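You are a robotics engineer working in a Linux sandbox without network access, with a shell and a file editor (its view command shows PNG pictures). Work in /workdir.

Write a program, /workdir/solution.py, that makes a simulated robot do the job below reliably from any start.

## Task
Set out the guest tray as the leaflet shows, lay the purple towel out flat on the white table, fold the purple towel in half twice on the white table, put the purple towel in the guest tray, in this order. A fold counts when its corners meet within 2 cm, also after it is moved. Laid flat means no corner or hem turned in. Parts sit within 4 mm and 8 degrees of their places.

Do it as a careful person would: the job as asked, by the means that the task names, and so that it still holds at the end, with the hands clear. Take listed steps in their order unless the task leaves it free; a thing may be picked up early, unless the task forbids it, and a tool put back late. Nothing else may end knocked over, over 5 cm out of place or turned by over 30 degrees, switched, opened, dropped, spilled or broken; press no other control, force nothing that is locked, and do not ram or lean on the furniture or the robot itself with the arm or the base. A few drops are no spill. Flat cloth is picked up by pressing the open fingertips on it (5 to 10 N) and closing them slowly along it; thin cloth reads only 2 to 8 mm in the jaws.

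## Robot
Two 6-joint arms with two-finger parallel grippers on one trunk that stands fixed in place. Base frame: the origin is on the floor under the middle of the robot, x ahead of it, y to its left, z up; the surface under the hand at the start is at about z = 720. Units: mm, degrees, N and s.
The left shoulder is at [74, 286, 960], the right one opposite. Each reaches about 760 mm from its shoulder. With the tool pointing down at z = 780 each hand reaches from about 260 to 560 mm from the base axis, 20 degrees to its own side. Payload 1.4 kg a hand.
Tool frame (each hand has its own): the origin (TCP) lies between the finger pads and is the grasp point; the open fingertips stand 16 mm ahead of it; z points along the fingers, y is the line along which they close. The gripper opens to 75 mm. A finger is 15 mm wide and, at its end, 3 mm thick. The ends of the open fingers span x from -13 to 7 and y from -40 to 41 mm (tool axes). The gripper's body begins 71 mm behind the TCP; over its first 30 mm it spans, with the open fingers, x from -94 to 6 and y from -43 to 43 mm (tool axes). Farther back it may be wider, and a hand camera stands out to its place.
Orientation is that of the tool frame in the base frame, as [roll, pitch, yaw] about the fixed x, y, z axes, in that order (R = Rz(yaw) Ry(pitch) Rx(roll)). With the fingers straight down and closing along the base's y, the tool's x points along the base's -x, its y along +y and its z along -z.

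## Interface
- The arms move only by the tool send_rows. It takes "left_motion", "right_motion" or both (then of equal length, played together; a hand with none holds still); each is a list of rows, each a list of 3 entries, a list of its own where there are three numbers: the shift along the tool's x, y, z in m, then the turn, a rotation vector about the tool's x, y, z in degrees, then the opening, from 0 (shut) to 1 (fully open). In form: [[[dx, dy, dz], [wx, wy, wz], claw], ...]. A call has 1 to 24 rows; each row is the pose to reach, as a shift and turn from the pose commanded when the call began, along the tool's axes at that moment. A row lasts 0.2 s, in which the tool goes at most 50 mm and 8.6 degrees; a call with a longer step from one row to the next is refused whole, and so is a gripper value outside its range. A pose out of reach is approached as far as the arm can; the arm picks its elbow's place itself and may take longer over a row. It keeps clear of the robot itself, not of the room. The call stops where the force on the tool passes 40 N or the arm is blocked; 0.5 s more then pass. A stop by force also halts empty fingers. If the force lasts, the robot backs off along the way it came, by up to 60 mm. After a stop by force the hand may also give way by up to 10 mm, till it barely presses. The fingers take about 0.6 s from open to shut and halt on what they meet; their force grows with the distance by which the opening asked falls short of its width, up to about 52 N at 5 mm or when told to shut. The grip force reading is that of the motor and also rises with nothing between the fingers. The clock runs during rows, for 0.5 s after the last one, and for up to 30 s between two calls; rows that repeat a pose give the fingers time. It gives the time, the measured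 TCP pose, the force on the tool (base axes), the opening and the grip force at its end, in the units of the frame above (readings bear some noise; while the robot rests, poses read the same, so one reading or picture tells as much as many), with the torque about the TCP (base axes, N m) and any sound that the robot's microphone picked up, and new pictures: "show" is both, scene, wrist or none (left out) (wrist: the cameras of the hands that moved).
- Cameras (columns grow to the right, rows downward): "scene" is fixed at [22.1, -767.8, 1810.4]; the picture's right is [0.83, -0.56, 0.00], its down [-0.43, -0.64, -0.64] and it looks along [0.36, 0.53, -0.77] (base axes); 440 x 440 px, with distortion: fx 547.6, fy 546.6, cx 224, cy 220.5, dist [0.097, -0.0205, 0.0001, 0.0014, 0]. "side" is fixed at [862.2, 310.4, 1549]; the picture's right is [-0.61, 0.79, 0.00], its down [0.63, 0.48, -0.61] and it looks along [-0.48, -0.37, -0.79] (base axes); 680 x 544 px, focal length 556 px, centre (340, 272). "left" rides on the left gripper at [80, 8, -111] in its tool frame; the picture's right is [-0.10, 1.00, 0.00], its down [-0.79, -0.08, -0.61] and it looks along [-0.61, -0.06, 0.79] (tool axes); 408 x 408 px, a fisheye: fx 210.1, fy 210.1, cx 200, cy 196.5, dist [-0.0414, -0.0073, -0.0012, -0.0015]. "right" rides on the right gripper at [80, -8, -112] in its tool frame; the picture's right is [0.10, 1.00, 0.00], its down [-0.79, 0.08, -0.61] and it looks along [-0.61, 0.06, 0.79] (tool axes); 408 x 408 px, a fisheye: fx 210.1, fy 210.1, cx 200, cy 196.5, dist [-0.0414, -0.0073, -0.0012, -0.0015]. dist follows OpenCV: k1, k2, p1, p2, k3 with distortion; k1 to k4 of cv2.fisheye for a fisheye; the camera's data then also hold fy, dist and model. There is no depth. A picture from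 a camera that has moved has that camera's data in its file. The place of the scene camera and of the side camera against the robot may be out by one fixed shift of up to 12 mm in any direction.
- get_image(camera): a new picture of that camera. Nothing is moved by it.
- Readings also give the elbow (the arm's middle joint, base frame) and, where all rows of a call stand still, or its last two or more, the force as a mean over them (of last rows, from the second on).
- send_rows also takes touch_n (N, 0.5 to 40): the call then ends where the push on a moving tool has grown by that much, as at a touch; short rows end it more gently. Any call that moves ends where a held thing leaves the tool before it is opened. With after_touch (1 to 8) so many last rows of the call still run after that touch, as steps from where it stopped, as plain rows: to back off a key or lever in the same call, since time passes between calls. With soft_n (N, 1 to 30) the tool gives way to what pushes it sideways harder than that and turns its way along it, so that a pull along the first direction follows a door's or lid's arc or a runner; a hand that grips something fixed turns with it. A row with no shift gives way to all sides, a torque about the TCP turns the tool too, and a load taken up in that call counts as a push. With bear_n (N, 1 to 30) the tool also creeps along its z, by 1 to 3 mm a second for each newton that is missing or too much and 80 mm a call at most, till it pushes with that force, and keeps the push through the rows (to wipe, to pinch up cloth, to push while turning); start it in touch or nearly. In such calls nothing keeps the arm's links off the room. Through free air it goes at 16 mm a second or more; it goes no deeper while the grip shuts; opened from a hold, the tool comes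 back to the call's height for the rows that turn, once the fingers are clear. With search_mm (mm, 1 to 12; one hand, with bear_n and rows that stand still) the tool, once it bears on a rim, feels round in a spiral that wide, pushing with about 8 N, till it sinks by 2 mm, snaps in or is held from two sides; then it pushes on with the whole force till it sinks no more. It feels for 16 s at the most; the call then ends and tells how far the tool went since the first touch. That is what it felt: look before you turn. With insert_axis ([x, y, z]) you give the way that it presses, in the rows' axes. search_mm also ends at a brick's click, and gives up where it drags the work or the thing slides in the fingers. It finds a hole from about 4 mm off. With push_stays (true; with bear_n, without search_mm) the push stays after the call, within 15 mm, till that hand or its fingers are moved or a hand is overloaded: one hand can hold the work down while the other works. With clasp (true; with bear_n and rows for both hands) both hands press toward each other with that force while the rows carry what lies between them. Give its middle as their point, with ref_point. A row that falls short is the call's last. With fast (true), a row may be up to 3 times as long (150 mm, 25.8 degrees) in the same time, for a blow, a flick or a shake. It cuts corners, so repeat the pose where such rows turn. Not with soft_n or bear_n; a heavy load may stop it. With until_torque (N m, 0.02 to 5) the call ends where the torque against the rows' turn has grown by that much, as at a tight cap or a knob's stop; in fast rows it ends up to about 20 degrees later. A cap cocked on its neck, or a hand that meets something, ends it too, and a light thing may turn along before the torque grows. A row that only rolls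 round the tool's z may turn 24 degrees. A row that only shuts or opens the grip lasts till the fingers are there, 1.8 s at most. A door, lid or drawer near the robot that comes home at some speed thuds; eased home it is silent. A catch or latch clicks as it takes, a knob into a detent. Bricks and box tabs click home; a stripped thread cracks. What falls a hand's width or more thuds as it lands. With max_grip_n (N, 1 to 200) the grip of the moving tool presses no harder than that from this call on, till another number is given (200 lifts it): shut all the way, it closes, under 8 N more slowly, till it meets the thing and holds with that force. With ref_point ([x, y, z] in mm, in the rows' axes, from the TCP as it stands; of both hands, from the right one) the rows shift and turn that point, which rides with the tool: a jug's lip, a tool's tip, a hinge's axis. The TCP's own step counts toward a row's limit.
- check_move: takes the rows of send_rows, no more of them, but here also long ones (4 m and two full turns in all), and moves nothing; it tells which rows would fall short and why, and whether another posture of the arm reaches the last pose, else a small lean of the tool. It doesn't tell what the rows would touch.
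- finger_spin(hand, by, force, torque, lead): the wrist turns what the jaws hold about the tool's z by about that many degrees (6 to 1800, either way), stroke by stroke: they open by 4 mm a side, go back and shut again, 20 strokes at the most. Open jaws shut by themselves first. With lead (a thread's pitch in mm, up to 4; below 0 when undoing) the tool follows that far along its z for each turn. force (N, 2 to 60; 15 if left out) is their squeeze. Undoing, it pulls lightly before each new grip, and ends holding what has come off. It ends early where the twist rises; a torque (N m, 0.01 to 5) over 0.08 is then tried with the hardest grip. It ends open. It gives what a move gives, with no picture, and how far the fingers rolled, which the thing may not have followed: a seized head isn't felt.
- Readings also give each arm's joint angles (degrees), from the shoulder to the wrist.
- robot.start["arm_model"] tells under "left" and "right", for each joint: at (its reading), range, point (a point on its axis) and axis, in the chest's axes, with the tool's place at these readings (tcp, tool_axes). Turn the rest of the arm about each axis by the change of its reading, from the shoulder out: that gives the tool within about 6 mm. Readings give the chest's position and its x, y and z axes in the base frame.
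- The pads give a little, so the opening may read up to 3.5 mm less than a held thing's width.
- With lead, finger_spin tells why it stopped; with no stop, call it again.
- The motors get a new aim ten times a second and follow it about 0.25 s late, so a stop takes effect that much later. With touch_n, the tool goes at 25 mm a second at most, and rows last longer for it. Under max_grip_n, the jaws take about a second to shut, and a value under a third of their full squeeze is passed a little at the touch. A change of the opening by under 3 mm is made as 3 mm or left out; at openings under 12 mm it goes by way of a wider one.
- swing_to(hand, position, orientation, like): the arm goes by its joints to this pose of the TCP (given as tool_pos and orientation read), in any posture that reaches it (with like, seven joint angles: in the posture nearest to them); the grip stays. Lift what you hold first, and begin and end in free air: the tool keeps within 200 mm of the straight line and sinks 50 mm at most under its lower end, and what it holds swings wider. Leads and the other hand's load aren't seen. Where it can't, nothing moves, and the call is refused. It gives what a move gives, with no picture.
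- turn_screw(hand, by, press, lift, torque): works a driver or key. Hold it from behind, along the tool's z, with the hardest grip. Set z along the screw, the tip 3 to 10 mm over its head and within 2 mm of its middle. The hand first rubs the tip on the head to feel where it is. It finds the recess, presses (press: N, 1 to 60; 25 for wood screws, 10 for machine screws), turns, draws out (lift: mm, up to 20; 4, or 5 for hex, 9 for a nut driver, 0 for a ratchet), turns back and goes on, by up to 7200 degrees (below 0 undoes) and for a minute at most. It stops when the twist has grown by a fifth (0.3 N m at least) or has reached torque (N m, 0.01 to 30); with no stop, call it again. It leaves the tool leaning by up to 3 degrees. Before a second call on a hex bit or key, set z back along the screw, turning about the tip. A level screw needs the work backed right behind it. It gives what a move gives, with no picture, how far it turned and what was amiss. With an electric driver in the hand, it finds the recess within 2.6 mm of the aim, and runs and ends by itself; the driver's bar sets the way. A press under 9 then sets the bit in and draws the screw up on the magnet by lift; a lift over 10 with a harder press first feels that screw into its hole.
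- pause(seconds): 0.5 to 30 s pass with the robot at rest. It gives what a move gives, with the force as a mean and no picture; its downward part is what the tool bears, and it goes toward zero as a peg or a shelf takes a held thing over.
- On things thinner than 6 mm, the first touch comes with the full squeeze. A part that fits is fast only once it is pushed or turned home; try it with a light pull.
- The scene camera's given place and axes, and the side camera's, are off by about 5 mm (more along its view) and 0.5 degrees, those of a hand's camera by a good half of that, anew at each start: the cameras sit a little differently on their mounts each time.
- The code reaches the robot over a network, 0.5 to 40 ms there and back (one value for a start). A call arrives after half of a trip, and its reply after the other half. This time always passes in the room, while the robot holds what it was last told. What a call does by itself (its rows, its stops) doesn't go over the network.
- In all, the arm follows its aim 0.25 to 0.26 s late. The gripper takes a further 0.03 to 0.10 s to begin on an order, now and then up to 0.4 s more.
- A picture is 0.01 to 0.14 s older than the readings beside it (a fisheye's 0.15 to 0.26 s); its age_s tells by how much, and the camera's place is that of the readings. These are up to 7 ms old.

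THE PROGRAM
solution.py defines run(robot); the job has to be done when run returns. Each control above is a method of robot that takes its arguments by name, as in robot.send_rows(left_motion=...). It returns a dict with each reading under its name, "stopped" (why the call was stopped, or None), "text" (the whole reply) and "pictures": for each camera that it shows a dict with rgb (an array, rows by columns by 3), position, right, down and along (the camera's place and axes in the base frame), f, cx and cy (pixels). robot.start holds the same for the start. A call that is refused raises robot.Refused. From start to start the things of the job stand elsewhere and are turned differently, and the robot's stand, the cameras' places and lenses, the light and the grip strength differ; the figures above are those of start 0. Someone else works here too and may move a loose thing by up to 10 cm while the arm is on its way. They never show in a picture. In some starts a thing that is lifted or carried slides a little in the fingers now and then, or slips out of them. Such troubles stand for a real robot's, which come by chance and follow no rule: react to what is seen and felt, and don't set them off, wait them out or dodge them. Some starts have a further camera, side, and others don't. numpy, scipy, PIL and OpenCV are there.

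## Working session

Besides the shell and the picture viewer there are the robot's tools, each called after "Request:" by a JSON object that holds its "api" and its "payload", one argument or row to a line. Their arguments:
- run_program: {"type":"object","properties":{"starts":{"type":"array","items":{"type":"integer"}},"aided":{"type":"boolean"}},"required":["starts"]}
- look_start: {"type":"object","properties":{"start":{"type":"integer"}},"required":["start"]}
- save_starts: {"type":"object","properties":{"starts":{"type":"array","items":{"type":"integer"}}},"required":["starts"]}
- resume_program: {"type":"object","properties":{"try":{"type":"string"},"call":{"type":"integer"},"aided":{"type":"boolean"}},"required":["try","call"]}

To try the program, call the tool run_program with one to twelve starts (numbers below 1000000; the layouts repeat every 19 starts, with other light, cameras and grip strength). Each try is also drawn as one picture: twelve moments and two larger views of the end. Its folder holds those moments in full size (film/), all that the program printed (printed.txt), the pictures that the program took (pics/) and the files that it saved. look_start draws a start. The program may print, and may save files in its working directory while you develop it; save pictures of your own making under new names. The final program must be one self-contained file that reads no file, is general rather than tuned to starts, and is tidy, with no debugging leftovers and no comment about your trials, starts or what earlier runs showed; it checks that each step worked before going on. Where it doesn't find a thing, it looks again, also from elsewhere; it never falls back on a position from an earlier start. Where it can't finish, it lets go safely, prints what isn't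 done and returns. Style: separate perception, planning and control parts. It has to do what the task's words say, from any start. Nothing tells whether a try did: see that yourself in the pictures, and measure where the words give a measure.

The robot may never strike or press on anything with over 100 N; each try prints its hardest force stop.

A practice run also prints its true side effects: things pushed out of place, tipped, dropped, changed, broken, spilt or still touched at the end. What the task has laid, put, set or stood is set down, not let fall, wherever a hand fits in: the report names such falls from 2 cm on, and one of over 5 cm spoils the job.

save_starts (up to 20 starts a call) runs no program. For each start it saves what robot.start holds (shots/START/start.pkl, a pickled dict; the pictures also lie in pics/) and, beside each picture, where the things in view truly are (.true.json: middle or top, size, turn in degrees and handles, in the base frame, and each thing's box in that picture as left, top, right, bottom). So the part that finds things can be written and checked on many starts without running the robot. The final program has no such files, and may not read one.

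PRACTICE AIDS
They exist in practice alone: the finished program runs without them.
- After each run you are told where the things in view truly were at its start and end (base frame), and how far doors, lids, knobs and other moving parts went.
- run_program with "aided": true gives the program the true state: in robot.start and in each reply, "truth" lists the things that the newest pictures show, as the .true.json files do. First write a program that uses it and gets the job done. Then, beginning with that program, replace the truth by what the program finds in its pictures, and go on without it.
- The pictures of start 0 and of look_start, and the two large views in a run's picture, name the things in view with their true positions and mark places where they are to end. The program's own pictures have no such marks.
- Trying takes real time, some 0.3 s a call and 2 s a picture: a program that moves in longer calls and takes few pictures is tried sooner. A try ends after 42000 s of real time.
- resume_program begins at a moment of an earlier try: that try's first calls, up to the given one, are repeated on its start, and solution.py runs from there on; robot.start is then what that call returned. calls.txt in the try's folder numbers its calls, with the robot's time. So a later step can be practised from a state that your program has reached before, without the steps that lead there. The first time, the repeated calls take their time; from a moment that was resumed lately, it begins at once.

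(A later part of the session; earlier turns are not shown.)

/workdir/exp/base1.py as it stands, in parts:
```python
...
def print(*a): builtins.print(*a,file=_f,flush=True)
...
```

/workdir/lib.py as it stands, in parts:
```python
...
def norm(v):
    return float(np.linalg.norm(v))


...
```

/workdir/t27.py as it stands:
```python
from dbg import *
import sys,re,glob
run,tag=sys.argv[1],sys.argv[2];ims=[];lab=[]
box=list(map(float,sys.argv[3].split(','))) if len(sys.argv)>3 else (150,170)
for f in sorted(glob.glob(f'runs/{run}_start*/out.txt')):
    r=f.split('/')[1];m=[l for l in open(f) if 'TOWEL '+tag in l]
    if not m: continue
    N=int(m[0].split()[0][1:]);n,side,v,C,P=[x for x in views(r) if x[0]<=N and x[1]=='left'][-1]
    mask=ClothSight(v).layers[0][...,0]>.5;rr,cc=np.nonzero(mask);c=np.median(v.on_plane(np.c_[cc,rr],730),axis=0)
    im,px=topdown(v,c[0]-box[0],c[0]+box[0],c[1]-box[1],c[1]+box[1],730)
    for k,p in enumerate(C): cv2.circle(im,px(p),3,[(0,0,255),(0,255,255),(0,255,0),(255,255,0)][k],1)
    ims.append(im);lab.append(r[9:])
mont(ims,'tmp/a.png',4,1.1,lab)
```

Request:
{"api": "run_program", "payload": {
  "starts": [2,3,7,9,16,0,5,15,1,12,17,18],
  "aided": true
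}}

```text
start 2: the program ran to its end; ended at 159 s after 115 calls; force stops 0; side effects: none; picture: runs/016_start2/film.png
truly, at the start (base frame, mm): small shampoo bottle middle [415.0, -435.0, 770.0], turned -83.0 degrees; small conditioner bottle middle [488.0, -356.0, 770.0], turned -94.0 degrees; small body wash bottle middle [480.0, -435.0, 770.0], turned -97.0 degrees; small lotion bottle middle [415.0, -365.0, 770.0], turned -97.0 degrees; china soap dish middle [325.0, -373.0, 736.0], turned -88.0 degrees; guest soap middle [240.0, -445.0, 739.0], turned -92.0 degrees; cotton pad jar middle [354.0, -460.0, 756.0], turned -68.0 degrees; wooden jar lid middle [228.0, -370.0, 737.0], turned -88.0 degrees; purple towel middle [569.0, 234.0, 733.0], its own corners [[618.0, 57.0, 727.0], [711.0, 312.0, 723.0], [489.0, 411.0, 725.0], [426.0, 160.0, 723.0]], 54% lying open; white table top [565.0, -310.0, 720.0], turned -90.0 degrees; guest tray top [355.0, -105.0, 734.0], turned -90.0 degrees; bamboo guest tray middle [355.0, -162.0, 741.0], turned -90.0 degrees; green work board middle [345.0, -240.0, 724.0], turned -90.0 degrees
truly, at the end (base frame, mm): small shampoo bottle middle [415.0, -435.0, 770.0], turned -83.0 degrees; small conditioner bottle middle [488.0, -356.0, 770.0], turned -94.0 degrees; small body wash bottle middle [480.0, -435.0, 770.0], turned -97.0 degrees; small lotion bottle middle [415.0, -365.0, 770.0], turned -97.0 degrees; china soap dish middle [325.0, -373.0, 736.0], turned -88.0 degrees; guest soap middle [240.0, -445.0, 739.0], turned -92.0 degrees; cotton pad jar middle [354.0, -460.0, 756.0], turned -68.0 degrees; wooden jar lid middle [228.0, -370.0, 737.0], turned -88.0 degrees; purple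 towel middle [295.0, -30.0, 761.0], its own corners [[256.0, 33.0, 730.0], [299.0, -99.0, 736.0], [292.0, -116.0, 737.0], [245.0, 5.0, 723.0]], 22% lying open; white table top [565.0, -310.0, 720.0], turned -90.0 degrees; guest tray top [355.0, -105.0, 734.0], turned -90.0 degrees; bamboo guest tray middle [355.0, -162.0, 741.0], turned -90.0 degrees; green work board middle [345.0, -240.0, 724.0], turned -90.0 degrees; guest tray leaflet middle [666.0, -341.0, 853.0], turned -91.0 degrees

start 3: the program ran to its end; ended at 115 s after 76 calls; force stops 0; side effects: none; picture: runs/016_start3/film.png
truly, at the start (base frame, mm): small shampoo bottle middle [415.0, -535.0, 770.0], turned -83.0 degrees; small conditioner bottle middle [472.0, -473.0, 770.0], turned -117.0 degrees; small body wash bottle middle [494.0, -548.0, 770.0], turned 58.0 degrees; small lotion bottle middle [415.0, -465.0, 770.0], turned -97.0 degrees; china soap dish middle [325.0, -473.0, 736.0], turned -88.0 degrees; guest soap middle [240.0, -545.0, 739.0], turned -92.0 degrees; cotton pad jar middle [308.0, -548.0, 756.0], turned 90.0 degrees; wooden jar lid middle [228.0, -470.0, 737.0], turned -88.0 degrees; purple towel middle [564.0, 101.0, 733.0], its own corners [[630.0, -70.0, 727.0], [698.0, 193.0, 723.0], [467.0, 269.0, 725.0], [429.0, 14.0, 723.0]], 54% lying open; white table top [565.0, -410.0, 720.0], turned -90.0 degrees; guest tray top [355.0, -205.0, 734.0], turned -90.0 degrees; bamboo guest tray middle [355.0, -262.0, 741.0], turned -90.0 degrees; green work board middle [345.0, -340.0, 724.0], turned -90.0 degrees
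truly, at the end (base frame, mm): small shampoo bottle middle [415.0, -535.0, 770.0], turned -83.0 degrees; small conditioner bottle middle [472.0, -473.0, 770.0], turned -117.0 degrees; small body wash bottle middle [494.0, -548.0, 770.0], turned 58.0 degrees; small lotion bottle middle [415.0, -465.0, 770.0], turned -97.0 degrees; china soap dish middle [325.0, -473.0, 736.0], turned -88.0 degrees; guest soap middle [240.0, -545.0, 739.0], turned -92.0 degrees; cotton pad jar middle [308.0, -548.0, 756.0], turned 90.0 degrees; wooden jar lid middle [228.0, -470.0, 737.0], turned -88.0 degrees; purple towel middle [392.0, 220.0, 728.0], its own corners [[359.0, 63.0, 724.0], [541.0, 263.0, 723.0], [552.0, 257.0, 724.0], [362.0, 59.0, 738.0]], 47% lying open; white table top [565.0, -410.0, 720.0], turned -90.0 degrees; guest tray top [355.0, -205.0, 734.0], turned -90.0 degrees; bamboo guest tray middle [355.0, -262.0, 741.0], turned -90.0 degrees; green work board middle [345.0, -340.0, 724.0], turned -90.0 degrees; guest tray leaflet middle [680.0, -424.0, 853.0], turned -94.0 degrees

start 7: the program ran to its end; ended at 135 s after 92 calls; force stops 0; side effects: gt towel is still touched; picture: runs/016_start7/film.png
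truly, at the start (base frame, mm): small shampoo bottle middle [402.0, -365.0, 770.0], turned -173.0 degrees; small conditioner bottle middle [480.0, -265.0, 770.0], turned -84.0 degrees; small body wash bottle middle [480.0, -335.0, 770.0], turned -97.0 degrees; small lotion bottle middle [415.0, -265.0, 770.0], turned -97.0 degrees; china soap dish middle [325.0, -273.0, 736.0], turned -88.0 degrees; guest soap middle [240.0, -345.0, 739.0], turned -92.0 degrees; cotton pad jar middle [337.0, -353.0, 756.0], turned -90.0 degrees; wooden jar lid middle [228.0, -270.0, 737.0], turned -88.0 degrees; purple towel middle [464.0, 329.0, 733.0], its own corners [[498.0, 149.0, 727.0], [612.0, 396.0, 723.0], [398.0, 512.0, 725.0], [316.0, 268.0, 723.0]], 54% lying open; white table top [565.0, -210.0, 720.0], turned -90.0 degrees; guest tray top [355.0, -5.0, 734.0], turned -90.0 degrees; bamboo guest tray middle [355.0, -62.0, 741.0], turned -90.0 degrees; green work board middle [345.0, -140.0, 724.0], turned -90.0 degrees
truly, at the end (base frame, mm): small shampoo bottle middle [402.0, -365.0, 770.0], turned -173.0 degrees; small conditioner bottle middle [480.0, -265.0, 770.0], turned -84.0 degrees; small body wash bottle middle [480.0, -335.0, 770.0], turned -97.0 degrees; small lotion bottle middle [415.0, -265.0, 770.0], turned -97.0 degrees; china soap dish middle [325.0, -273.0, 736.0], turned -88.0 degrees; guest soap middle [240.0, -345.0, 739.0], turned -92.0 degrees; cotton pad jar middle [337.0, -353.0, 756.0], turned -90.0 degrees; wooden jar lid middle [228.0, -270.0, 737.0], turned -88.0 degrees; purple towel middle [379.0, 234.0, 729.0], its own corners [[294.0, 103.0, 725.0], [541.0, 218.0, 723.0], [545.0, 212.0, 726.0], [291.0, 101.0, 740.0]], 44%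 lying open; white table top [565.0, -210.0, 720.0], turned -90.0 degrees; guest tray top [355.0, -5.0, 734.0], turned -90.0 degrees; bamboo guest tray middle [355.0, -62.0, 741.0], turned -90.0 degrees; green work board middle [345.0, -140.0, 724.0], turned -90.0 degrees
failed, see out.txt

start 9: the program ran to its end; ended at 142 s after 98 calls; force stops 0; side effects: gt towel is still touched; picture: runs/016_start9/film.png
truly, at the start (base frame, mm): small shampoo bottle middle [515.0, -335.0, 770.0], turned -83.0 degrees; small conditioner bottle middle [580.0, -265.0, 770.0], turned -84.0 degrees; small body wash bottle middle [580.0, -335.0, 770.0], turned -97.0 degrees; small lotion bottle middle [515.0, -265.0, 770.0], turned -97.0 degrees; china soap dish middle [425.0, -273.0, 736.0], turned -88.0 degrees; guest soap middle [367.0, -366.0, 739.0], turned 102.0 degrees; cotton pad jar middle [437.0, -353.0, 756.0], turned -90.0 degrees; wooden jar lid middle [328.0, -270.0, 737.0], turned -88.0 degrees; purple towel middle [586.0, 359.0, 733.0], its own corners [[662.0, 192.0, 727.0], [714.0, 458.0, 723.0], [479.0, 522.0, 725.0], [456.0, 265.0, 723.0]], 54% lying open; guest tray top [455.0, -5.0, 734.0], turned -90.0 degrees; bamboo guest tray middle [455.0, -62.0, 741.0], turned -90.0 degrees; green work board middle [445.0, -140.0, 724.0], turned -90.0 degrees
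truly, at the end (base frame, mm): small shampoo bottle middle [515.0, -335.0, 770.0], turned -83.0 degrees; small conditioner bottle middle [580.0, -265.0, 770.0], turned -84.0 degrees; small body wash bottle middle [580.0, -335.0, 770.0], turned -97.0 degrees; small lotion bottle middle [515.0, -265.0, 770.0], turned -97.0 degrees; china soap dish middle [425.0, -273.0, 736.0], turned -88.0 degrees; guest soap middle [367.0, -366.0, 739.0], turned 102.0 degrees; cotton pad jar middle [437.0, -353.0, 756.0], turned -90.0 degrees; wooden jar lid middle [328.0, -270.0, 737.0], turned -88.0 degrees; purple towel middle [365.0, 340.0, 727.0], its own corners [[248.0, 219.0, 726.0], [515.0, 282.0, 723.0], [520.0, 271.0, 724.0], [250.0, 228.0, 738.0]], 48% lying open; guest tray top [455.0, -5.0, 734.0], turned -90.0 degrees; bamboo guest tray middle [455.0, -62.0, 741.0], turned -90.0 degrees; green work board middle [445.0, -140.0, 724.0], turned -90.0 degrees
failed, see out.txt

start 16: the program ran to its end; ended at 131 s after 88 calls; force stops 0; side effects: gt towel is still touched; picture: runs/016_start16/film.png
truly, at the start (base frame, mm): small shampoo bottle middle [415.0, -335.0, 770.0], turned -83.0 degrees; small conditioner bottle middle [494.0, -282.0, 770.0], turned -4.0 degrees; small body wash bottle middle [480.0, -335.0, 770.0], turned -97.0 degrees; small lotion bottle middle [415.0, -265.0, 770.0], turned -97.0 degrees; china soap dish middle [325.0, -273.0, 736.0], turned -88.0 degrees; guest soap middle [240.0, -345.0, 739.0], turned -92.0 degrees; cotton pad jar middle [337.0, -353.0, 756.0], turned -90.0 degrees; wooden jar lid middle [228.0, -270.0, 737.0], turned -88.0 degrees; purple towel middle [537.0, 313.0, 733.0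], its own corners [[638.0, 160.0, 727.0], [647.0, 431.0, 723.0], [405.0, 456.0, 725.0], [424.0, 199.0, 723.0]], 55% lying open; white table top [565.0, -210.0, 720.0], turned -90.0 degrees; guest tray top [355.0, -5.0, 734.0], turned -90.0 degrees; bamboo guest tray middle [355.0, -62.0, 741.0], turned -90.0 degrees; green work board middle [345.0, -140.0, 724.0], turned -90.0 degrees
truly, at the end (base frame, mm): small shampoo bottle middle [415.0, -335.0, 770.0], turned -83.0 degrees; small conditioner bottle middle [494.0, -282.0, 770.0], turned -4.0 degrees; small body wash bottle middle [480.0, -335.0, 770.0], turned -97.0 degrees; small lotion bottle middle [415.0, -265.0, 770.0], turned -97.0 degrees; china soap dish middle [325.0, -273.0, 736.0], turned -88.0 degrees; guest soap middle [240.0, -345.0, 739.0], turned -92.0 degrees; cotton pad jar middle [337.0, -353.0, 756.0], turned -90.0 degrees; wooden jar lid middle [228.0, -270.0, 737.0], turned -88.0 degrees; purple towel middle [391.0, 262.0, 729.0], its own corners [[303.0, 125.0, 724.0], [553.0, 241.0, 723.0], [554.0, 237.0, 730.0], [309.0, 127.0, 740.0]], 45% lying open; white table top [565.0, -210.0, 720.0], turned -90.0 degrees; guest tray top [355.0, -5.0, 734.0], turned -90.0 degrees; bamboo guest tray middle [355.0, -62.0, 741.0], turned -90.0 degrees; green work board middle [345.0, -140.0, 724.0], turned -90.0 degrees
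failed, see out.txt

start 0: the program ran to its end; ended at 125 s after 83 calls; force stops 0; side effects: gt towel is still touched; picture: runs/016_start0/film.png
truly, at the start (base frame, mm): small shampoo bottle middle [465.0, -385.0, 770.0], turned -83.0 degrees; small conditioner bottle middle [530.0, -315.0, 770.0], turned -84.0 degrees; small body wash bottle middle [530.0, -385.0, 770.0], turned -97.0 degrees; small lotion bottle middle [465.0, -315.0, 770.0], turned -97.0 degrees; china soap dish middle [375.0, -323.0, 736.0], turned -88.0 degrees; guest soap middle [290.0, -395.0, 739.0], turned -92.0 degrees; cotton pad jar middle [387.0, -403.0, 756.0], turned -90.0 degrees; wooden jar lid middle [278.0, -320.0, 737.0], turned -88.0 degrees; purple towel middle [584.0, 277.0, 733.0], its own corners [[713.0, 147.0, 727.0], [669.0, 414.0, 723.0], [427.0, 391.0, 725.0], [495.0, 143.0, 723.0]], 53% lying open; white table top [615.0, -260.0, 720.0], turned -90.0 degrees; guest tray top [405.0, -55.0, 734.0], turned -90.0 degrees; green work board middle [395.0, -190.0, 724.0], turned -90.0 degrees; bamboo guest tray middle [405.0, -112.0, 741.0], turned -90.0 degrees; guest tray leaflet middle [755.0, -262.0, 853.0], turned -97.0 degrees
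truly, at the end (base frame, mm): small shampoo bottle middle [465.0, -385.0, 770.0], turned -83.0 degrees; small conditioner bottle middle [530.0, -315.0, 770.0], turned -84.0 degrees; small body wash bottle middle [530.0, -385.0, 770.0], turned -97.0 degrees; small lotion bottle middle [465.0, -315.0, 770.0], turned -97.0 degrees; china soap dish middle [375.0, -323.0, 736.0], turned -88.0 degrees; guest soap middle [290.0, -395.0, 739.0], turned -92.0 degrees; cotton pad jar middle [387.0, -403.0, 756.0], turned -90.0 degrees; wooden jar lid middle [278.0, -320.0, 737.0], turned -88.0 degrees; purple towel middle [375.0, 190.0, 730.0], its own corners [[277.0, 60.0, 725.0], [532.0, 163.0, 723.0], [537.0, 158.0, 728.0], [283.0, 56.0, 738.0]], 43% lying open; white table top [615.0, -260.0, 720.0], turned -90.0 degrees; guest tray top [405.0, -55.0, 734.0], turned -90.0 degrees; bamboo guest tray middle [405.0, -112.0, 741.0], turned -90.0 degrees; green work board middle [395.0, -190.0, 724.0], turned -90.0 degrees
failed, see out.txt

start 5: the program ran to its end; ended at 142 s after 95 calls; force stops 0; side effects: gt towel is still touched; picture: runs/016_start5/film.png
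truly, at the start (base frame, mm): small shampoo bottle middle [412.0, -472.0, 770.0], turned -106.0 degrees; small conditioner bottle middle [480.0, -415.0, 770.0], turned -84.0 degrees; small body wash bottle middle [480.0, -485.0, 770.0], turned -97.0 degrees; small lotion bottle middle [415.0, -415.0, 770.0], turned -97.0 degrees; china soap dish middle [325.0, -423.0, 736.0], turned -88.0 degrees; guest soap middle [240.0, -495.0, 739.0], turned -92.0 degrees; cotton pad jar middle [337.0, -503.0, 756.0], turned -90.0 degrees; wooden jar lid middle [228.0, -420.0, 737.0], turned -88.0 degrees; purple towel middle [529.0, 171.0, 733.0], its own corners [[549.0, -11.0, 727.0], [681.0, 226.0, 723.0], [477.0, 358.0, 725.0], [376.0, 121.0, 723.0]], 54% lying open; white table top [565.0, -360.0, 720.0], turned -90.0 degrees; guest tray top [355.0, -155.0, 734.0], turned -90.0 degrees; green work board middle [345.0, -290.0, 724.0], turned -90.0 degrees; bamboo guest tray middle [355.0, -212.0, 741.0], turned -90.0 degrees; guest tray leaflet middle [673.0, -268.0, 853.0], turned -99.0 degrees
truly, at the end (base frame, mm): small shampoo bottle middle [412.0, -472.0, 770.0], turned -106.0 degrees; small conditioner bottle middle [480.0, -415.0, 770.0], turned -84.0 degrees; small body wash bottle middle [480.0, -485.0, 770.0], turned -97.0 degrees; small lotion bottle middle [415.0, -415.0, 770.0], turned -97.0 degrees; china soap dish middle [325.0, -423.0, 736.0], turned -88.0 degrees; guest soap middle [240.0, -495.0, 739.0], turned -92.0 degrees; cotton pad jar middle [337.0, -503.0, 756.0], turned -90.0 degrees; wooden jar lid middle [228.0, -420.0, 737.0], turned -88.0 degrees; purple towel middle [404.0, 214.0, 727.0], its own corners [[278.0, 104.0, 724.0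], [549.0, 150.0, 723.0], [548.0, 127.0, 723.0], [273.0, 104.0, 738.0]], 50% lying open; white table top [565.0, -360.0, 720.0], turned -90.0 degrees; guest tray top [355.0, -155.0, 734.0], turned -90.0 degrees; bamboo guest tray middle [355.0, -212.0, 741.0], turned -90.0 degrees; green work board middle [345.0, -290.0, 724.0], turned -90.0 degrees
failed, see out.txt

start 15: the program ran to its end; ended at 113 s after 76 calls; force stops 0; side effects: none; picture: runs/016_start15/film.png
truly, at the start (base frame, mm): small shampoo bottle middle [465.0, -485.0, 770.0], turned -83.0 degrees; small conditioner bottle middle [536.0, -403.0, 770.0], turned 105.0 degrees; small body wash bottle middle [531.0, -505.0, 770.0], turned 138.0 degrees; small lotion bottle middle [448.0, -434.0, 770.0], turned -6.0 degrees; china soap dish middle [375.0, -423.0, 736.0], turned -88.0 degrees; guest soap middle [290.0, -495.0, 739.0], turned -92.0 degrees; cotton pad jar middle [387.0, -503.0, 756.0], turned -90.0 degrees; wooden jar lid middle [278.0, -420.0, 737.0], turned -88.0 degrees; purple towel middle [588.0, 177.0, 733.0], its own corners [[658.0, 8.0, 727.0], [719.0, 272.0, 723.0], [486.0, 343.0, 725.0], [455.0, 87.0, 723.0]], 54% lying open; white table top [615.0, -360.0, 720.0], turned -90.0 degrees; guest tray top [405.0, -155.0, 734.0], turned -90.0 degrees; bamboo guest tray middle [405.0, -212.0, 741.0], turned -90.0 degrees; green work board middle [395.0, -290.0, 724.0], turned -90.0 degrees
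truly, at the end (base frame, mm): small shampoo bottle middle [465.0, -485.0, 770.0], turned -83.0 degrees; small conditioner bottle middle [536.0, -403.0, 770.0], turned 105.0 degrees; small body wash bottle middle [531.0, -505.0, 770.0], turned 138.0 degrees; small lotion bottle middle [448.0, -434.0, 770.0], turned -6.0 degrees; china soap dish middle [375.0, -423.0, 736.0], turned -88.0 degrees; guest soap middle [290.0, -495.0, 739.0], turned -92.0 degrees; cotton pad jar middle [387.0, -503.0, 756.0], turned -90.0 degrees; wooden jar lid middle [278.0, -420.0, 737.0], turned -88.0 degrees; purple towel middle [431.0, 172.0, 727.0], its own corners [[360.0, 25.0, 724.0], [594.0, 167.0, 723.0], [596.0, 155.0, 726.0], [357.0, 20.0, 738.0]], 49% lying open; white table top [615.0, -360.0, 720.0], turned -90.0 degrees; guest tray top [405.0, -155.0, 734.0], turned -90.0 degrees; bamboo guest tray middle [405.0, -212.0, 741.0], turned -90.0 degrees; green work board middle [395.0, -290.0, 724.0], turned -90.0 degrees; guest tray leaflet middle [736.0, -355.0, 853.0], turned -75.0 degrees

start 1: the program ran to its end; ended at 138 s after 94 calls; force stops 0; side effects: gt towel is still touched; picture: runs/016_start1/film.png
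truly, at the start (base frame, mm): small shampoo bottle middle [420.0, -409.0, 770.0], turned 45.0 degrees; small conditioner bottle middle [495.0, -301.0, 770.0], turned 177.0 degrees; small body wash bottle middle [480.0, -385.0, 770.0], turned -97.0 degrees; small lotion bottle middle [396.0, -299.0, 770.0], turned -4.0 degrees; china soap dish middle [325.0, -323.0, 736.0], turned -88.0 degrees; guest soap middle [240.0, -395.0, 739.0], turned -92.0 degrees; cotton pad jar middle [337.0, -403.0, 756.0], turned -90.0 degrees; wooden jar lid middle [228.0, -320.0, 737.0], turned -88.0 degrees; purple towel middle [547.0, 276.0, 733.0], its own corners [[581.0, 96.0, 727.0], [695.0, 342.0, 723.0], [482.0, 459.0, 725.0], [399.0, 215.0, 723.0]], 54% lying open; white table top [565.0, -260.0, 720.0], turned -90.0 degrees; guest tray top [355.0, -55.0, 734.0], turned -90.0 degrees; bamboo guest tray middle [355.0, -112.0, 741.0], turned -90.0 degrees; green work board middle [345.0, -190.0, 724.0], turned -90.0 degrees; guest tray leaflet middle [648.0, -135.0, 853.0], turned -89.0 degrees
truly, at the end (base frame, mm): small shampoo bottle middle [420.0, -409.0, 770.0], turned 45.0 degrees; small conditioner bottle middle [495.0, -301.0, 770.0], turned 177.0 degrees; small body wash bottle middle [480.0, -385.0, 770.0], turned -97.0 degrees; small lotion bottle middle [396.0, -299.0, 770.0], turned -4.0 degrees; china soap dish middle [325.0, -323.0, 736.0], turned -88.0 degrees; guest soap middle [240.0, -395.0, 739.0], turned -92.0 degrees; cotton pad jar middle [337.0, -403.0, 756.0], turned -90.0 degrees; wooden jar lid middle [228.0, -320.0, 737.0], turned -88.0 degrees; purple towel middle [375.0, 187.0, 729.0], its own corners [[272.0, 53.0, 724.0], [531.0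, 144.0, 723.0], [537.0, 155.0, 729.0], [280.0, 53.0, 740.0]], 46% lying open; guest tray top [355.0, -55.0, 734.0], turned -90.0 degrees; bamboo guest tray middle [355.0, -112.0, 741.0], turned -90.0 degrees; green work board middle [345.0, -190.0, 724.0], turned -90.0 degrees; guest tray leaflet middle [648.0, -135.0, 853.0], turned -89.0 degrees
failed, see out.txt

start 12: the program ran to its end; ended at 118 s after 82 calls; force stops 1, the hardest at 40 N; side effects: none; picture: runs/016_start12/film.png
truly, at the start (base frame, mm): small shampoo bottle middle [407.0, -429.0, 770.0], turned -24.0 degrees; small conditioner bottle middle [475.0, -351.0, 770.0], turned 54.0 degrees; small body wash bottle middle [480.0, -435.0, 770.0], turned -97.0 degrees; small lotion bottle middle [415.0, -365.0, 770.0], turned -97.0 degrees; china soap dish middle [325.0, -373.0, 736.0], turned -88.0 degrees; guest soap middle [240.0, -445.0, 739.0], turned -92.0 degrees; cotton pad jar middle [337.0, -453.0, 756.0], turned -90.0 degrees; wooden jar lid middle [228.0, -370.0, 737.0], turned -88.0 degrees; purple towel middle [529.0, 217.0, 733.0], its own corners [[585.0, 42.0, 727.0], [668.0, 300.0, 723.0], [442.0, 391.0, 725.0], [389.0, 138.0, 723.0]], 54% lying open; white table top [565.0, -310.0, 720.0], turned -90.0 degrees; guest tray top [355.0, -105.0, 734.0], turned -90.0 degrees; bamboo guest tray middle [355.0, -162.0, 741.0], turned -90.0 degrees; green work board middle [345.0, -240.0, 724.0], turned -90.0 degrees
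truly, at the end (base frame, mm): small shampoo bottle middle [407.0, -429.0, 770.0], turned -24.0 degrees; small conditioner bottle middle [475.0, -351.0, 770.0], turned 54.0 degrees; small body wash bottle middle [480.0, -435.0, 770.0], turned -97.0 degrees; small lotion bottle middle [415.0, -365.0, 770.0], turned -97.0 degrees; china soap dish middle [325.0, -373.0, 736.0], turned -88.0 degrees; guest soap middle [240.0, -445.0, 739.0], turned -92.0 degrees; cotton pad jar middle [337.0, -453.0, 756.0], turned -90.0 degrees; wooden jar lid middle [228.0, -370.0, 737.0], turned -88.0 degrees; purple towel middle [431.0, 196.0, 728.0], its own corners [[345.0, 54.0, 724.0], [586.0, 187.0, 723.0], [599.0, 166.0, 723.0], [352.0, 54.0, 740.0]], 48% lying open; white table top [565.0, -310.0, 720.0], turned -90.0 degrees; guest tray top [355.0, -105.0, 734.0], turned -90.0 degrees; bamboo guest tray middle [355.0, -162.0, 741.0], turned -90.0 degrees; green work board middle [345.0, -240.0, 724.0], turned -90.0 degrees; guest tray leaflet middle [651.0, -344.0, 853.0], turned -91.0 degrees

start 17: the program ran to its end; ended at 120 s after 80 calls; force stops 0; side effects: none; picture: runs/016_start17/film.png
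truly, at the start (base frame, mm): small shampoo bottle middle [415.0, -485.0, 770.0], turned -83.0 degrees; small conditioner bottle middle [480.0, -415.0, 770.0], turned -84.0 degrees; small body wash bottle middle [461.0, -468.0, 770.0], turned 93.0 degrees; small lotion bottle middle [415.0, -415.0, 770.0], turned -97.0 degrees; china soap dish middle [325.0, -423.0, 736.0], turned -88.0 degrees; guest soap middle [262.0, -506.0, 739.0], turned 169.0 degrees; cotton pad jar middle [337.0, -503.0, 756.0], turned -90.0 degrees; wooden jar lid middle [228.0, -420.0, 737.0], turned -88.0 degrees; purple towel middle [559.0, 180.0, 733.0], its own corners [[576.0, -3.0, 727.0], [712.0, 232.0, 723.0], [511.0, 368.0, 725.0], [406.0, 132.0, 723.0]], 54% lying open; white table top [565.0, -360.0, 720.0], turned -90.0 degrees; guest tray top [355.0, -155.0, 734.0], turned -90.0 degrees; green work board middle [345.0, -290.0, 724.0], turned -90.0 degrees; bamboo guest tray middle [355.0, -212.0, 741.0], turned -90.0 degrees; guest tray leaflet middle [698.0, -356.0, 853.0], turned -74.0 degrees
truly, at the end (base frame, mm): small shampoo bottle middle [415.0, -485.0, 770.0], turned -83.0 degrees; small conditioner bottle middle [480.0, -415.0, 770.0], turned -84.0 degrees; small body wash bottle middle [461.0, -468.0, 770.0], turned 93.0 degrees; small lotion bottle middle [415.0, -415.0, 770.0], turned -97.0 degrees; china soap dish middle [325.0, -423.0, 736.0], turned -88.0 degrees; guest soap middle [262.0, -506.0, 739.0], turned 169.0 degrees; cotton pad jar middle [337.0, -503.0, 756.0], turned -90.0 degrees; wooden jar lid middle [228.0, -420.0, 737.0], turned -88.0 degrees; purple towel middle [397.0, 235.0, 727.0], its own corners [[346.0, 80.0, 724.0], [551.0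, 262.0, 723.0], [565.0, 245.0, 724.0], [348.0, 75.0, 737.0]], 49% lying open; white table top [565.0, -360.0, 720.0], turned -90.0 degrees; guest tray top [355.0, -155.0, 734.0], turned -90.0 degrees; bamboo guest tray middle [355.0, -212.0, 741.0], turned -90.0 degrees; green work board middle [345.0, -290.0, 724.0], turned -90.0 degrees; guest tray leaflet middle [698.0, -356.0, 853.0], turned -74.0 degrees

start 18: the program ran to its end; ended at 114 s after 76 calls; force stops 0; side effects: none; picture: runs/016_start18/film.png
truly, at the start (base frame, mm): small shampoo bottle middle [428.0, -343.0, 770.0], turned 45.0 degrees; small conditioner bottle middle [480.0, -265.0, 770.0], turned -84.0 degrees; small body wash bottle middle [491.0, -368.0, 770.0], turned 47.0 degrees; small lotion bottle middle [415.0, -265.0, 770.0], turned -97.0 degrees; china soap dish middle [325.0, -273.0, 736.0], turned -88.0 degrees; guest soap middle [272.0, -354.0, 739.0], turned -6.0 degrees; cotton pad jar middle [337.0, -353.0, 756.0], turned -90.0 degrees; wooden jar lid middle [228.0, -270.0, 737.0], turned -88.0 degrees; purple towel middle [481.0, 336.0, 733.0], its own corners [[573.0, 177.0, 727.0], [598.0, 447.0, 723.0], [358.0, 486.0, 725.0], [362.0, 228.0, 723.0]], 53% lying open; white table top [565.0, -210.0, 720.0], turned -90.0 degrees; guest tray top [355.0, -5.0, 734.0], turned -90.0 degrees; bamboo guest tray middle [355.0, -62.0, 741.0], turned -90.0 degrees; green work board middle [345.0, -140.0, 724.0], turned -90.0 degrees; guest tray leaflet middle [646.0, -248.0, 853.0], turned -88.0 degrees
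truly, at the end (base frame, mm): small shampoo bottle middle [428.0, -343.0, 770.0], turned 45.0 degrees; small conditioner bottle middle [480.0, -265.0, 770.0], turned -84.0 degrees; small body wash bottle middle [491.0, -368.0, 770.0], turned 47.0 degrees; small lotion bottle middle [415.0, -265.0, 770.0], turned -97.0 degrees; china soap dish middle [325.0, -273.0, 736.0], turned -88.0 degrees; guest soap middle [272.0, -354.0, 739.0], turned -6.0 degrees; cotton pad jar middle [337.0, -353.0, 756.0], turned -90.0 degrees; wooden jar lid middle [228.0, -270.0, 737.0], turned -88.0 degrees; purple towel middle [446.0, 234.0, 730.0], its own corners [[433.0, 104.0, 724.0], [565.0, 192.0, 723.0], [558.0, 176.0, 725.0], [420.0, 92.0, 762.0]], 44% lying open; white table top [565.0, -210.0, 720.0], turned -90.0 degrees; guest tray top [355.0, -5.0, 734.0], turned -90.0 degrees; bamboo guest tray middle [355.0, -62.0, 741.0], turned -90.0 degrees; green work board middle [345.0, -140.0, 724.0], turned -90.0 degrees; guest tray leaflet middle [646.0, -248.0, 853.0], turned -88.0 degrees
```

```bash
cd /workdir; cat > t30.py <<'E'
import re,sys,numpy as np,glob
run=sys.argv[1]
for f in sorted(glob.glob(f'runs/{run}_start*/out.txt')):
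    out=[f.split('start')[1][:-8]];pulls=0;odd=0
    for l in open(f):
        if l.startswith('variant'): out.append(l[8:].split('yb')[0].replace(' ',''))
        pulls+='drawn' in l
        if l.startswith('   #') and 'left the tool' not in l: odd+=1
        if 'CRASH' in l: out.append('CRASH '+l.strip()[-70:])
        m=re.search(r'TOWEL (\w+) (\[\[.*?\]\]).*top (\S+) open (\S+)',l)
        if m:
            C=np.array(eval(m[2]));s=lambda d:str(d.tolist()).replace(' ','')
            if m[1]=='FLAT': out.append(f'FLAT p{pulls} {int(np.linalg.norm(C[0]-C[3]))},{int(np.linalg.norm(C[1]-C[2]))}')
            elif m[1] in('FOLD1','TURNED'): out.append(f'{m[1]} {s(C[3]-C[0])}{s(C[2]-C[1])} w{int(np.linalg.norm(C[0]-C[1]))} t{m[3][:3]}'+(f' h{np.degrees(np.arctan2(*(C[1]-C[0])[1::-1])):.0f}' if m[1]=='TURNED' else ''))
            elif m[1] in('FOLD2','END'): out.append(f'{m[1]} {s(C-C[np.argmin(C[:,2])])} max {max(np.linalg.norm((a-b)[:2]) for a in C for b in C):.0f} t{m[3][:3]} o{m[4]}')
    print(*out,f'odd {odd}' if odd else '')
E
python t30.py 016; python t27.py 016 TURNED 180,170
```

```text
0 (30,32,-1,4,2) FLAT p1 412,415 FOLD1 [7,6,15][8,1,6] w270 t739 TURNED [4,-3,14][4,-6,5] w263 t739 h20 CRASH in take_edge <run_path>.Trouble: the towel's edge isn't in the fingers odd 2
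1 (30,40,1,0,2) FLAT p2 407,415 FOLD1 [4,8,17][-6,8,6] w269 t740 TURNED [7,1,17][6,8,6] w263 t740 h16 CRASH in take_edge <run_path>.Trouble: the towel's edge isn't in the fingers odd 2
12 (30,40,-1,4,4) FLAT p2 407,415 FOLD1 [3,7,17][24,0,0] w271 t744 TURNED [7,0,16][13,-21,0] w275 t755 h29 odd 1
15 (30,32,1,4,4) FLAT p2 413,414 FOLD1 [4,-5,14][10,-6,3] w270 t738 TURNED [-3,-5,14][2,-12,3] w273 t749 h31 
16 (30,32,1,0,0) FLAT p2 411,416 FOLD1 [-1,6,16][7,-3,7] w271 t741 TURNED [6,2,16][0,-7,6] w272 t744 h21 CRASH in take_edge <run_path>.Trouble: the towel's edge isn't in the fingers odd 3
17 (30,32,1,4,1) FLAT p2 413,415 FOLD1 [6,-5,15][21,-3,1] w270 t741 TURNED [2,-5,13][14,-17,1] w274 t763 h42 
18 (30,40,-1,0,5) FLAT p2 410,415 FOLD1 [7,6,15][15,-7,3] w274 t741 TURNED [-13,-12,38][-7,-16,2] w158 t779 h34 
2 (30,40,1,4,0) FLAT p1 377,420 FOLD1 [12,10,16][2,8,5] w270 t739 TURNED [14,-9,15][8,1,5] w271 t744 h19 FOLD2 [[-263,-73,4],[0,0,0],[8,2,6],[-247,-104,0]] max 281 t738 o0.52 END [[11,28,7],[54,-104,13],[47,-121,14],[0,0,0]] max 153 t809 o0.22 odd 11
3 (30,40,-1,0,1) FLAT p2 414,412 FOLD1 [4,-1,16][11,1,1] w270 t740 TURNED [3,-4,14][11,-6,1] w270 t756 h48 
5 (30,32,-1,0,3) FLAT p2 413,412 FOLD1 [7,-4,15][24,-3,0] w270 t740 TURNED [-3,-7,14][0,-25,0] w270 t738 h11 CRASH in take_edge <run_path>.Trouble: the towel's edge isn't in the fingers 
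7 (30,40,-1,4,2) FLAT p2 410,414 FOLD1 [-2,-2,15][9,0,2] w271 t740 TURNED [-3,3,15][3,-9,2] w265 t740 h21 CRASH in take_edge <run_path>.Trouble: the towel's edge isn't in the fingers odd 3
9 (30,40,1,4,3) FLAT p2 408,411 FOLD1 [3,8,16][14,1,0] w270 t740 TURNED [9,-3,15][4,-14,0] w273 t739 h11 CRASH in take_edge <run_path>.Trouble: the towel's edge isn't in the fingers odd 4
```

View /workdir/tmp/a.png

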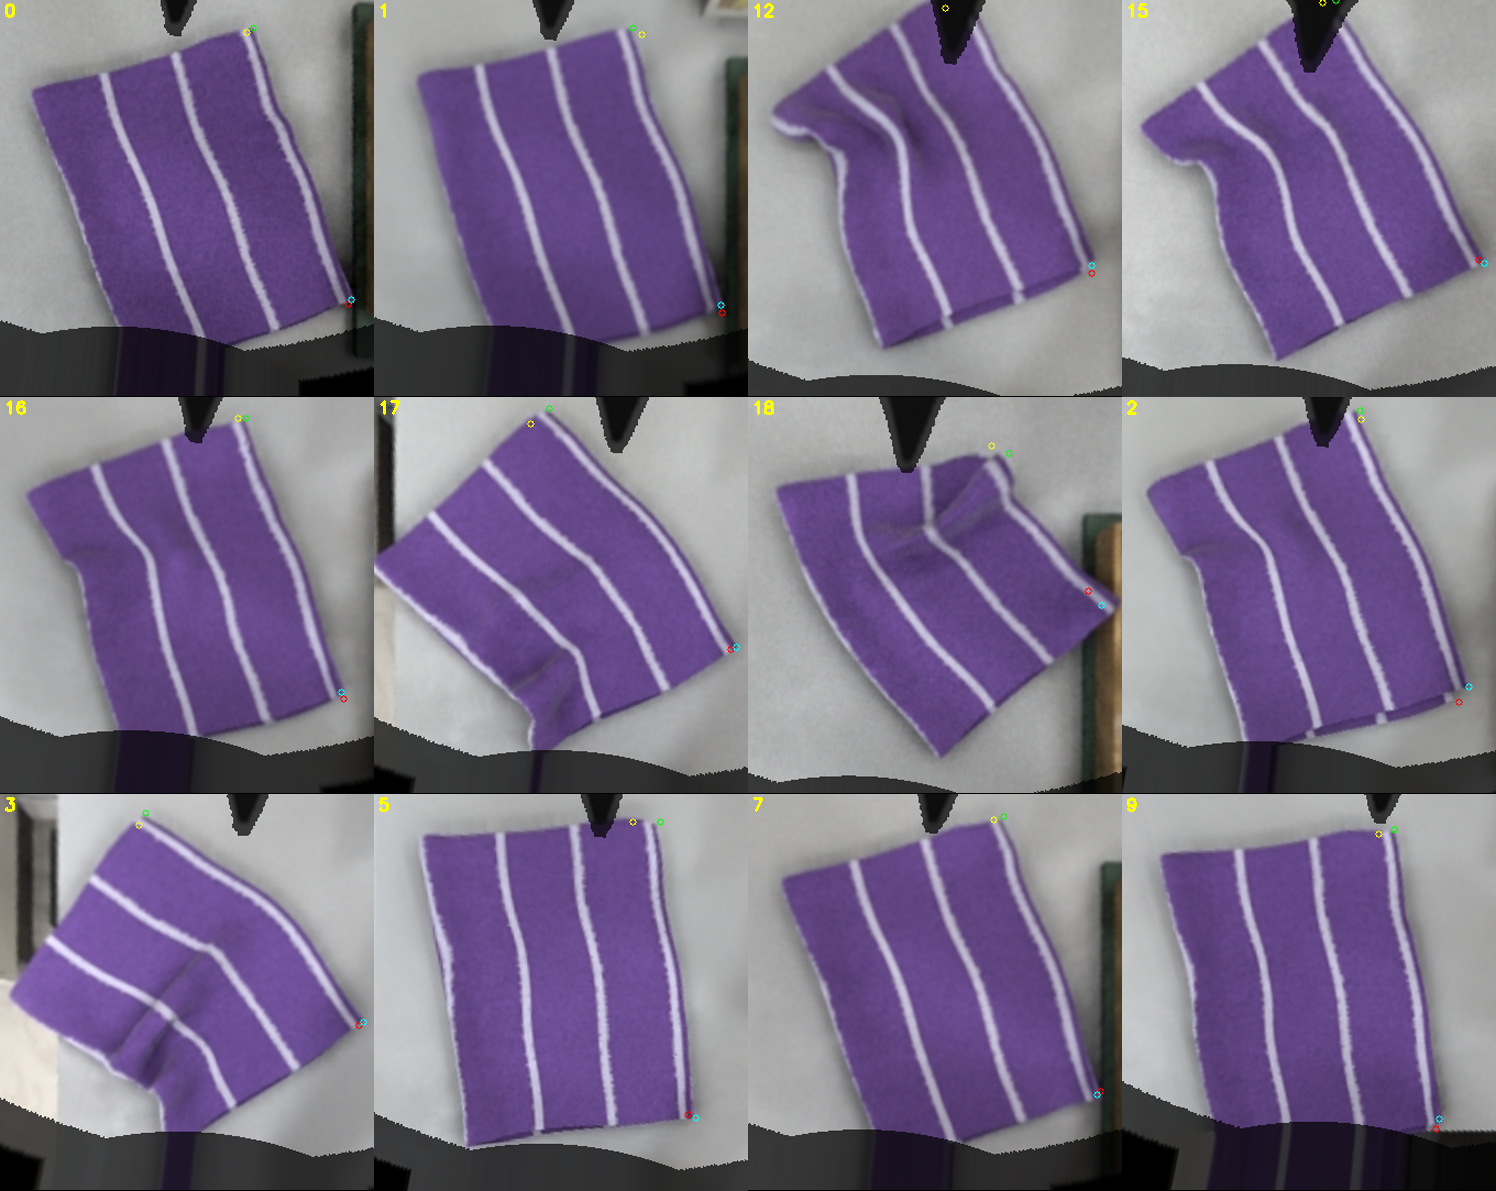

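```bash
cd /workdir; for k in 5 9 7; do sed -n '/TOWEL FOLD1/,$p' runs/016_start$k/out.txt | cut -c1-200 | grep -v CRASH; done; grep "force" runs/016_start12/out.txt | cut -c1-150;  grep -B3 -A2 "force" runs/016_start12/out.txt | cut -c1-150
```

```text
#70 t=102 w=548 TOWEL FOLD1 [[514, 48, 723], [505, 318, 723], [529, 315, 723], [521, 44, 738]] sides [270  24 271  17] top 740.0 open 0.54
#72 t=106 w=567 pressed [342,186,729] [0,0,11] |
#74 t=110 w=620 drawn [344,185] [0,0] -44 [393,300,730] [-3,-2,5] z 730
#77 t=112 w=637 TOWEL HALF [[432, 87, 723], [608, 298, 723], [623, 279, 723], [435, 80, 738]] sides [274  24 274  16] top 738.0 open 0.53
#79 t=116 w=656 pressed [496,209,723] [-4,1,7] |
#80 t=119 w=709 drawn [499,207] [0,0] -44 [404,148,731] [4,0,8] z 723
#84 t=125 w=747 survey [[551,128],[531,345],[254,303],[280,96]] [273,280] [208,218] TRUE [[283,100,723],[549,150,723],[549,125,723],[280,93,737]] 0.53
#84 t=125 w=747 TOWEL TURNED [[283, 100, 723], [549, 150, 723], [549, 125, 723], [280, 93, 737]] sides [270  25 271  15] top 738.0 open 0.53
#87 t=133 w=772 corner [280,97] [277,102] TRUE [[283,100,723],[549,150,723],[549,125,723],[280,93,737]] 0.53
#88 t=133 w=773 corner [255,304] [236,314] TRUE [[283,100,723],[549,150,723],[549,125,723],[280,93,737]] 0.53
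#91 t=136 w=821 pressed [277,142,740] [-7,-14,28] | [253,297,727] [-4,8,27] |
#94 t=141 w=906 pinched [298,127,762] [-6,-7,10] 0.0 | [275,282,732] [3,7,-1] 7.0 |
#70 t=102 w=558 TOWEL FOLD1 [[514, 165, 724], [490, 434, 723], [504, 435, 723], [517, 173, 740]] sides [270  14 262  18] top 740.0 open 0.51
#72 t=106 w=582 pressed [328,290,727] [-1,1,10] |
#74 t=110 w=632 drawn [330,290] [0,0] -46 [369,415,728] [-2,-3,7] z 728
#77 t=112 w=653 TOWEL HALF [[412, 198, 724], [584, 412, 723], [595, 403, 723], [420, 201, 739]] sides [274  14 267  17] top 739.0 open 0.52
#79 t=116 w=673 pressed [479,326,725] [-2,1,8] |
#81 t=120 w=737 drawn [483,326] [0,0] -46 [386,265,732] [2,0,5] z 726
#85 t=125 w=764 survey [[522,257],[497,477],[258,416],[258,212]] [269,247] [204,221] TRUE [[251,216,724],[519,268,723],[523,254,723],[260,213,739]] 0.52
#85 t=125 w=764 TOWEL TURNED [[251, 216, 724], [519, 268, 723], [523, 254, 723], [260, 213, 739]] sides [273  14 266  17] top 739.0 open 0.52
#88 t=133 w=786 corner [258,213] [252,220] TRUE [[251,216,724],[519,268,723],[523,254,723],[260,213,739]] 0.52
#89 t=133 w=787 corner [258,417] None TRUE [[251,216,724],[519,268,723],[523,254,723],[260,213,739]] 0.52
   #91 t=134.9  ['left hand out of reach, approached as far as the arm can:row 1 (row 1: the arm would meet the other arm; short by 12.0 mm and 3', 'right hand out of reach, approached as far as the a
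   #92 t=135.7  ['right hand out of reach, approached as far as the arm can:row 1 (row 1: the arm would meet the other arm; short by 36.0 mm and 4']
#92 t=136 w=827 pressed [268,257,754] [-1,-8,12] | [277,409,729] [0,8,5] |
   #94 t=137.3  ["right hand out of reach, approached as far as the arm can:row 1 (row 1: the arm would meet the robot's body; short by 3.0 mm and"]
   #95 t=138.2  ['right hand out of reach, approached as far as the arm can:row 2 (row 2: the arm would meet the other arm; short by 4.0 mm and 1.']
   #96 t=139.4 stopped in row 2 (left hand): the held thing left the tool; the commanded pose is now the  ['right hand out of reach, approached as far as the arm can:row 1 (row 1: the arm would meet t
#97 t=141 w=949 pinched [286,254,757] [-1,-8,9] 0.0 | [278,407,728] [-3,2,12] 8.8 |
#67 t=97 w=581 TOWEL FOLD1 [[506, 152, 725], [503, 423, 723], [512, 423, 725], [504, 150, 740]] sides [271   9 273  15] top 740.0 open 0.52
#69 t=102 w=601 pressed [391,186,723] [-2,1,8] |
#71 t=106 w=640 drawn [398,186] [0,0] -43 [298,229,727] [2,-2,6] z 724
#74 t=108 w=659 TOWEL HALF [[378, 141, 725], [515, 378, 723], [523, 373, 725], [374, 142, 740]] sides [273   9 275  15] top 740.0 open 0.52
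#76 t=112 w=685 pressed [418,388,722] [0,0,7] |
#77 t=115 w=744 drawn [423,388] [0,0] -43 [474,274,722] [-2,2,8] z 722
#81 t=118 w=778 survey [[543,196],[486,404],[264,310],[293,113]] [263,241] [199,216] TRUE [[296,109,725],[543,206,723],[546,197,725],[293,112,740]] 0.52
#81 t=118 w=778 TOWEL TURNED [[296, 109, 725], [543, 206, 723], [546, 197, 725], [293, 112, 740]] sides [265   9 267  15] top 740.0 open 0.52
#84 t=127 w=802 corner [294,114] [292,118] TRUE [[296,109,725],[543,206,723],[546,197,725],[293,112,740]] 0.52
#85 t=127 w=804 corner [264,311] None TRUE [[296,109,725],[543,206,723],[546,197,725],[293,112,740]] 0.52
   #86 t=128.6  ['right hand out of reach, approached as far as the arm can:row 2 (row 2: the arm would meet the other arm; short by 27.0 mm and 2']
   #87 t=129.3  ['left hand out of reach, approached as far as the arm can:row 1 (row 1: the arm would meet the other arm; short by 11.0 mm and 3', 'right hand out of reach, approached as far as the a
   #88 t=130.1  ['right hand out of reach, approached as far as the arm can:row 1 (row 1: the arm would meet the other arm; short by 34.0 mm and 3']
#88 t=130 w=841 pressed [301,149,770] [-2,-9,13] | [280,308,725] [0,11,-4] |
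#91 t=134 w=926 pinched [321,142,789] [0,-14,10] 0.0 | [283,271,723] [-5,15,3] 7.4 |
   #24 t=36.9 stopped in row 2 (left hand): the force on the tool passed its limit at 40 N (the readings 
variant (30, 40, -1, 4, 4) yb 0.6999999999999886
#21 t=32 w=99 survey [[613,43],[697,303],[467,391],[414,136]] [220,246] [261,273] TRUE [[585,42,727],[668,300,723],[442,391,725],[389,138,723]] 0.54
#23 t=36 w=119 pressed [611,188,719] [-17,4,12] |
   #24 t=36.9 stopped in row 2 (left hand): the force on the tool passed its limit at 40 N (the readings 
#26 t=40 w=158 drawn [635,180] [38,20] 18 [673,194,723] [0,0,5] z 716
#32 t=47 w=185 survey [[661,61],[679,314],[441,390],[398,138]] [274,250] [255,253] TRUE [[682,45,727],[701,317,723],[446,392,725],[389,137,723]] 0.69
```

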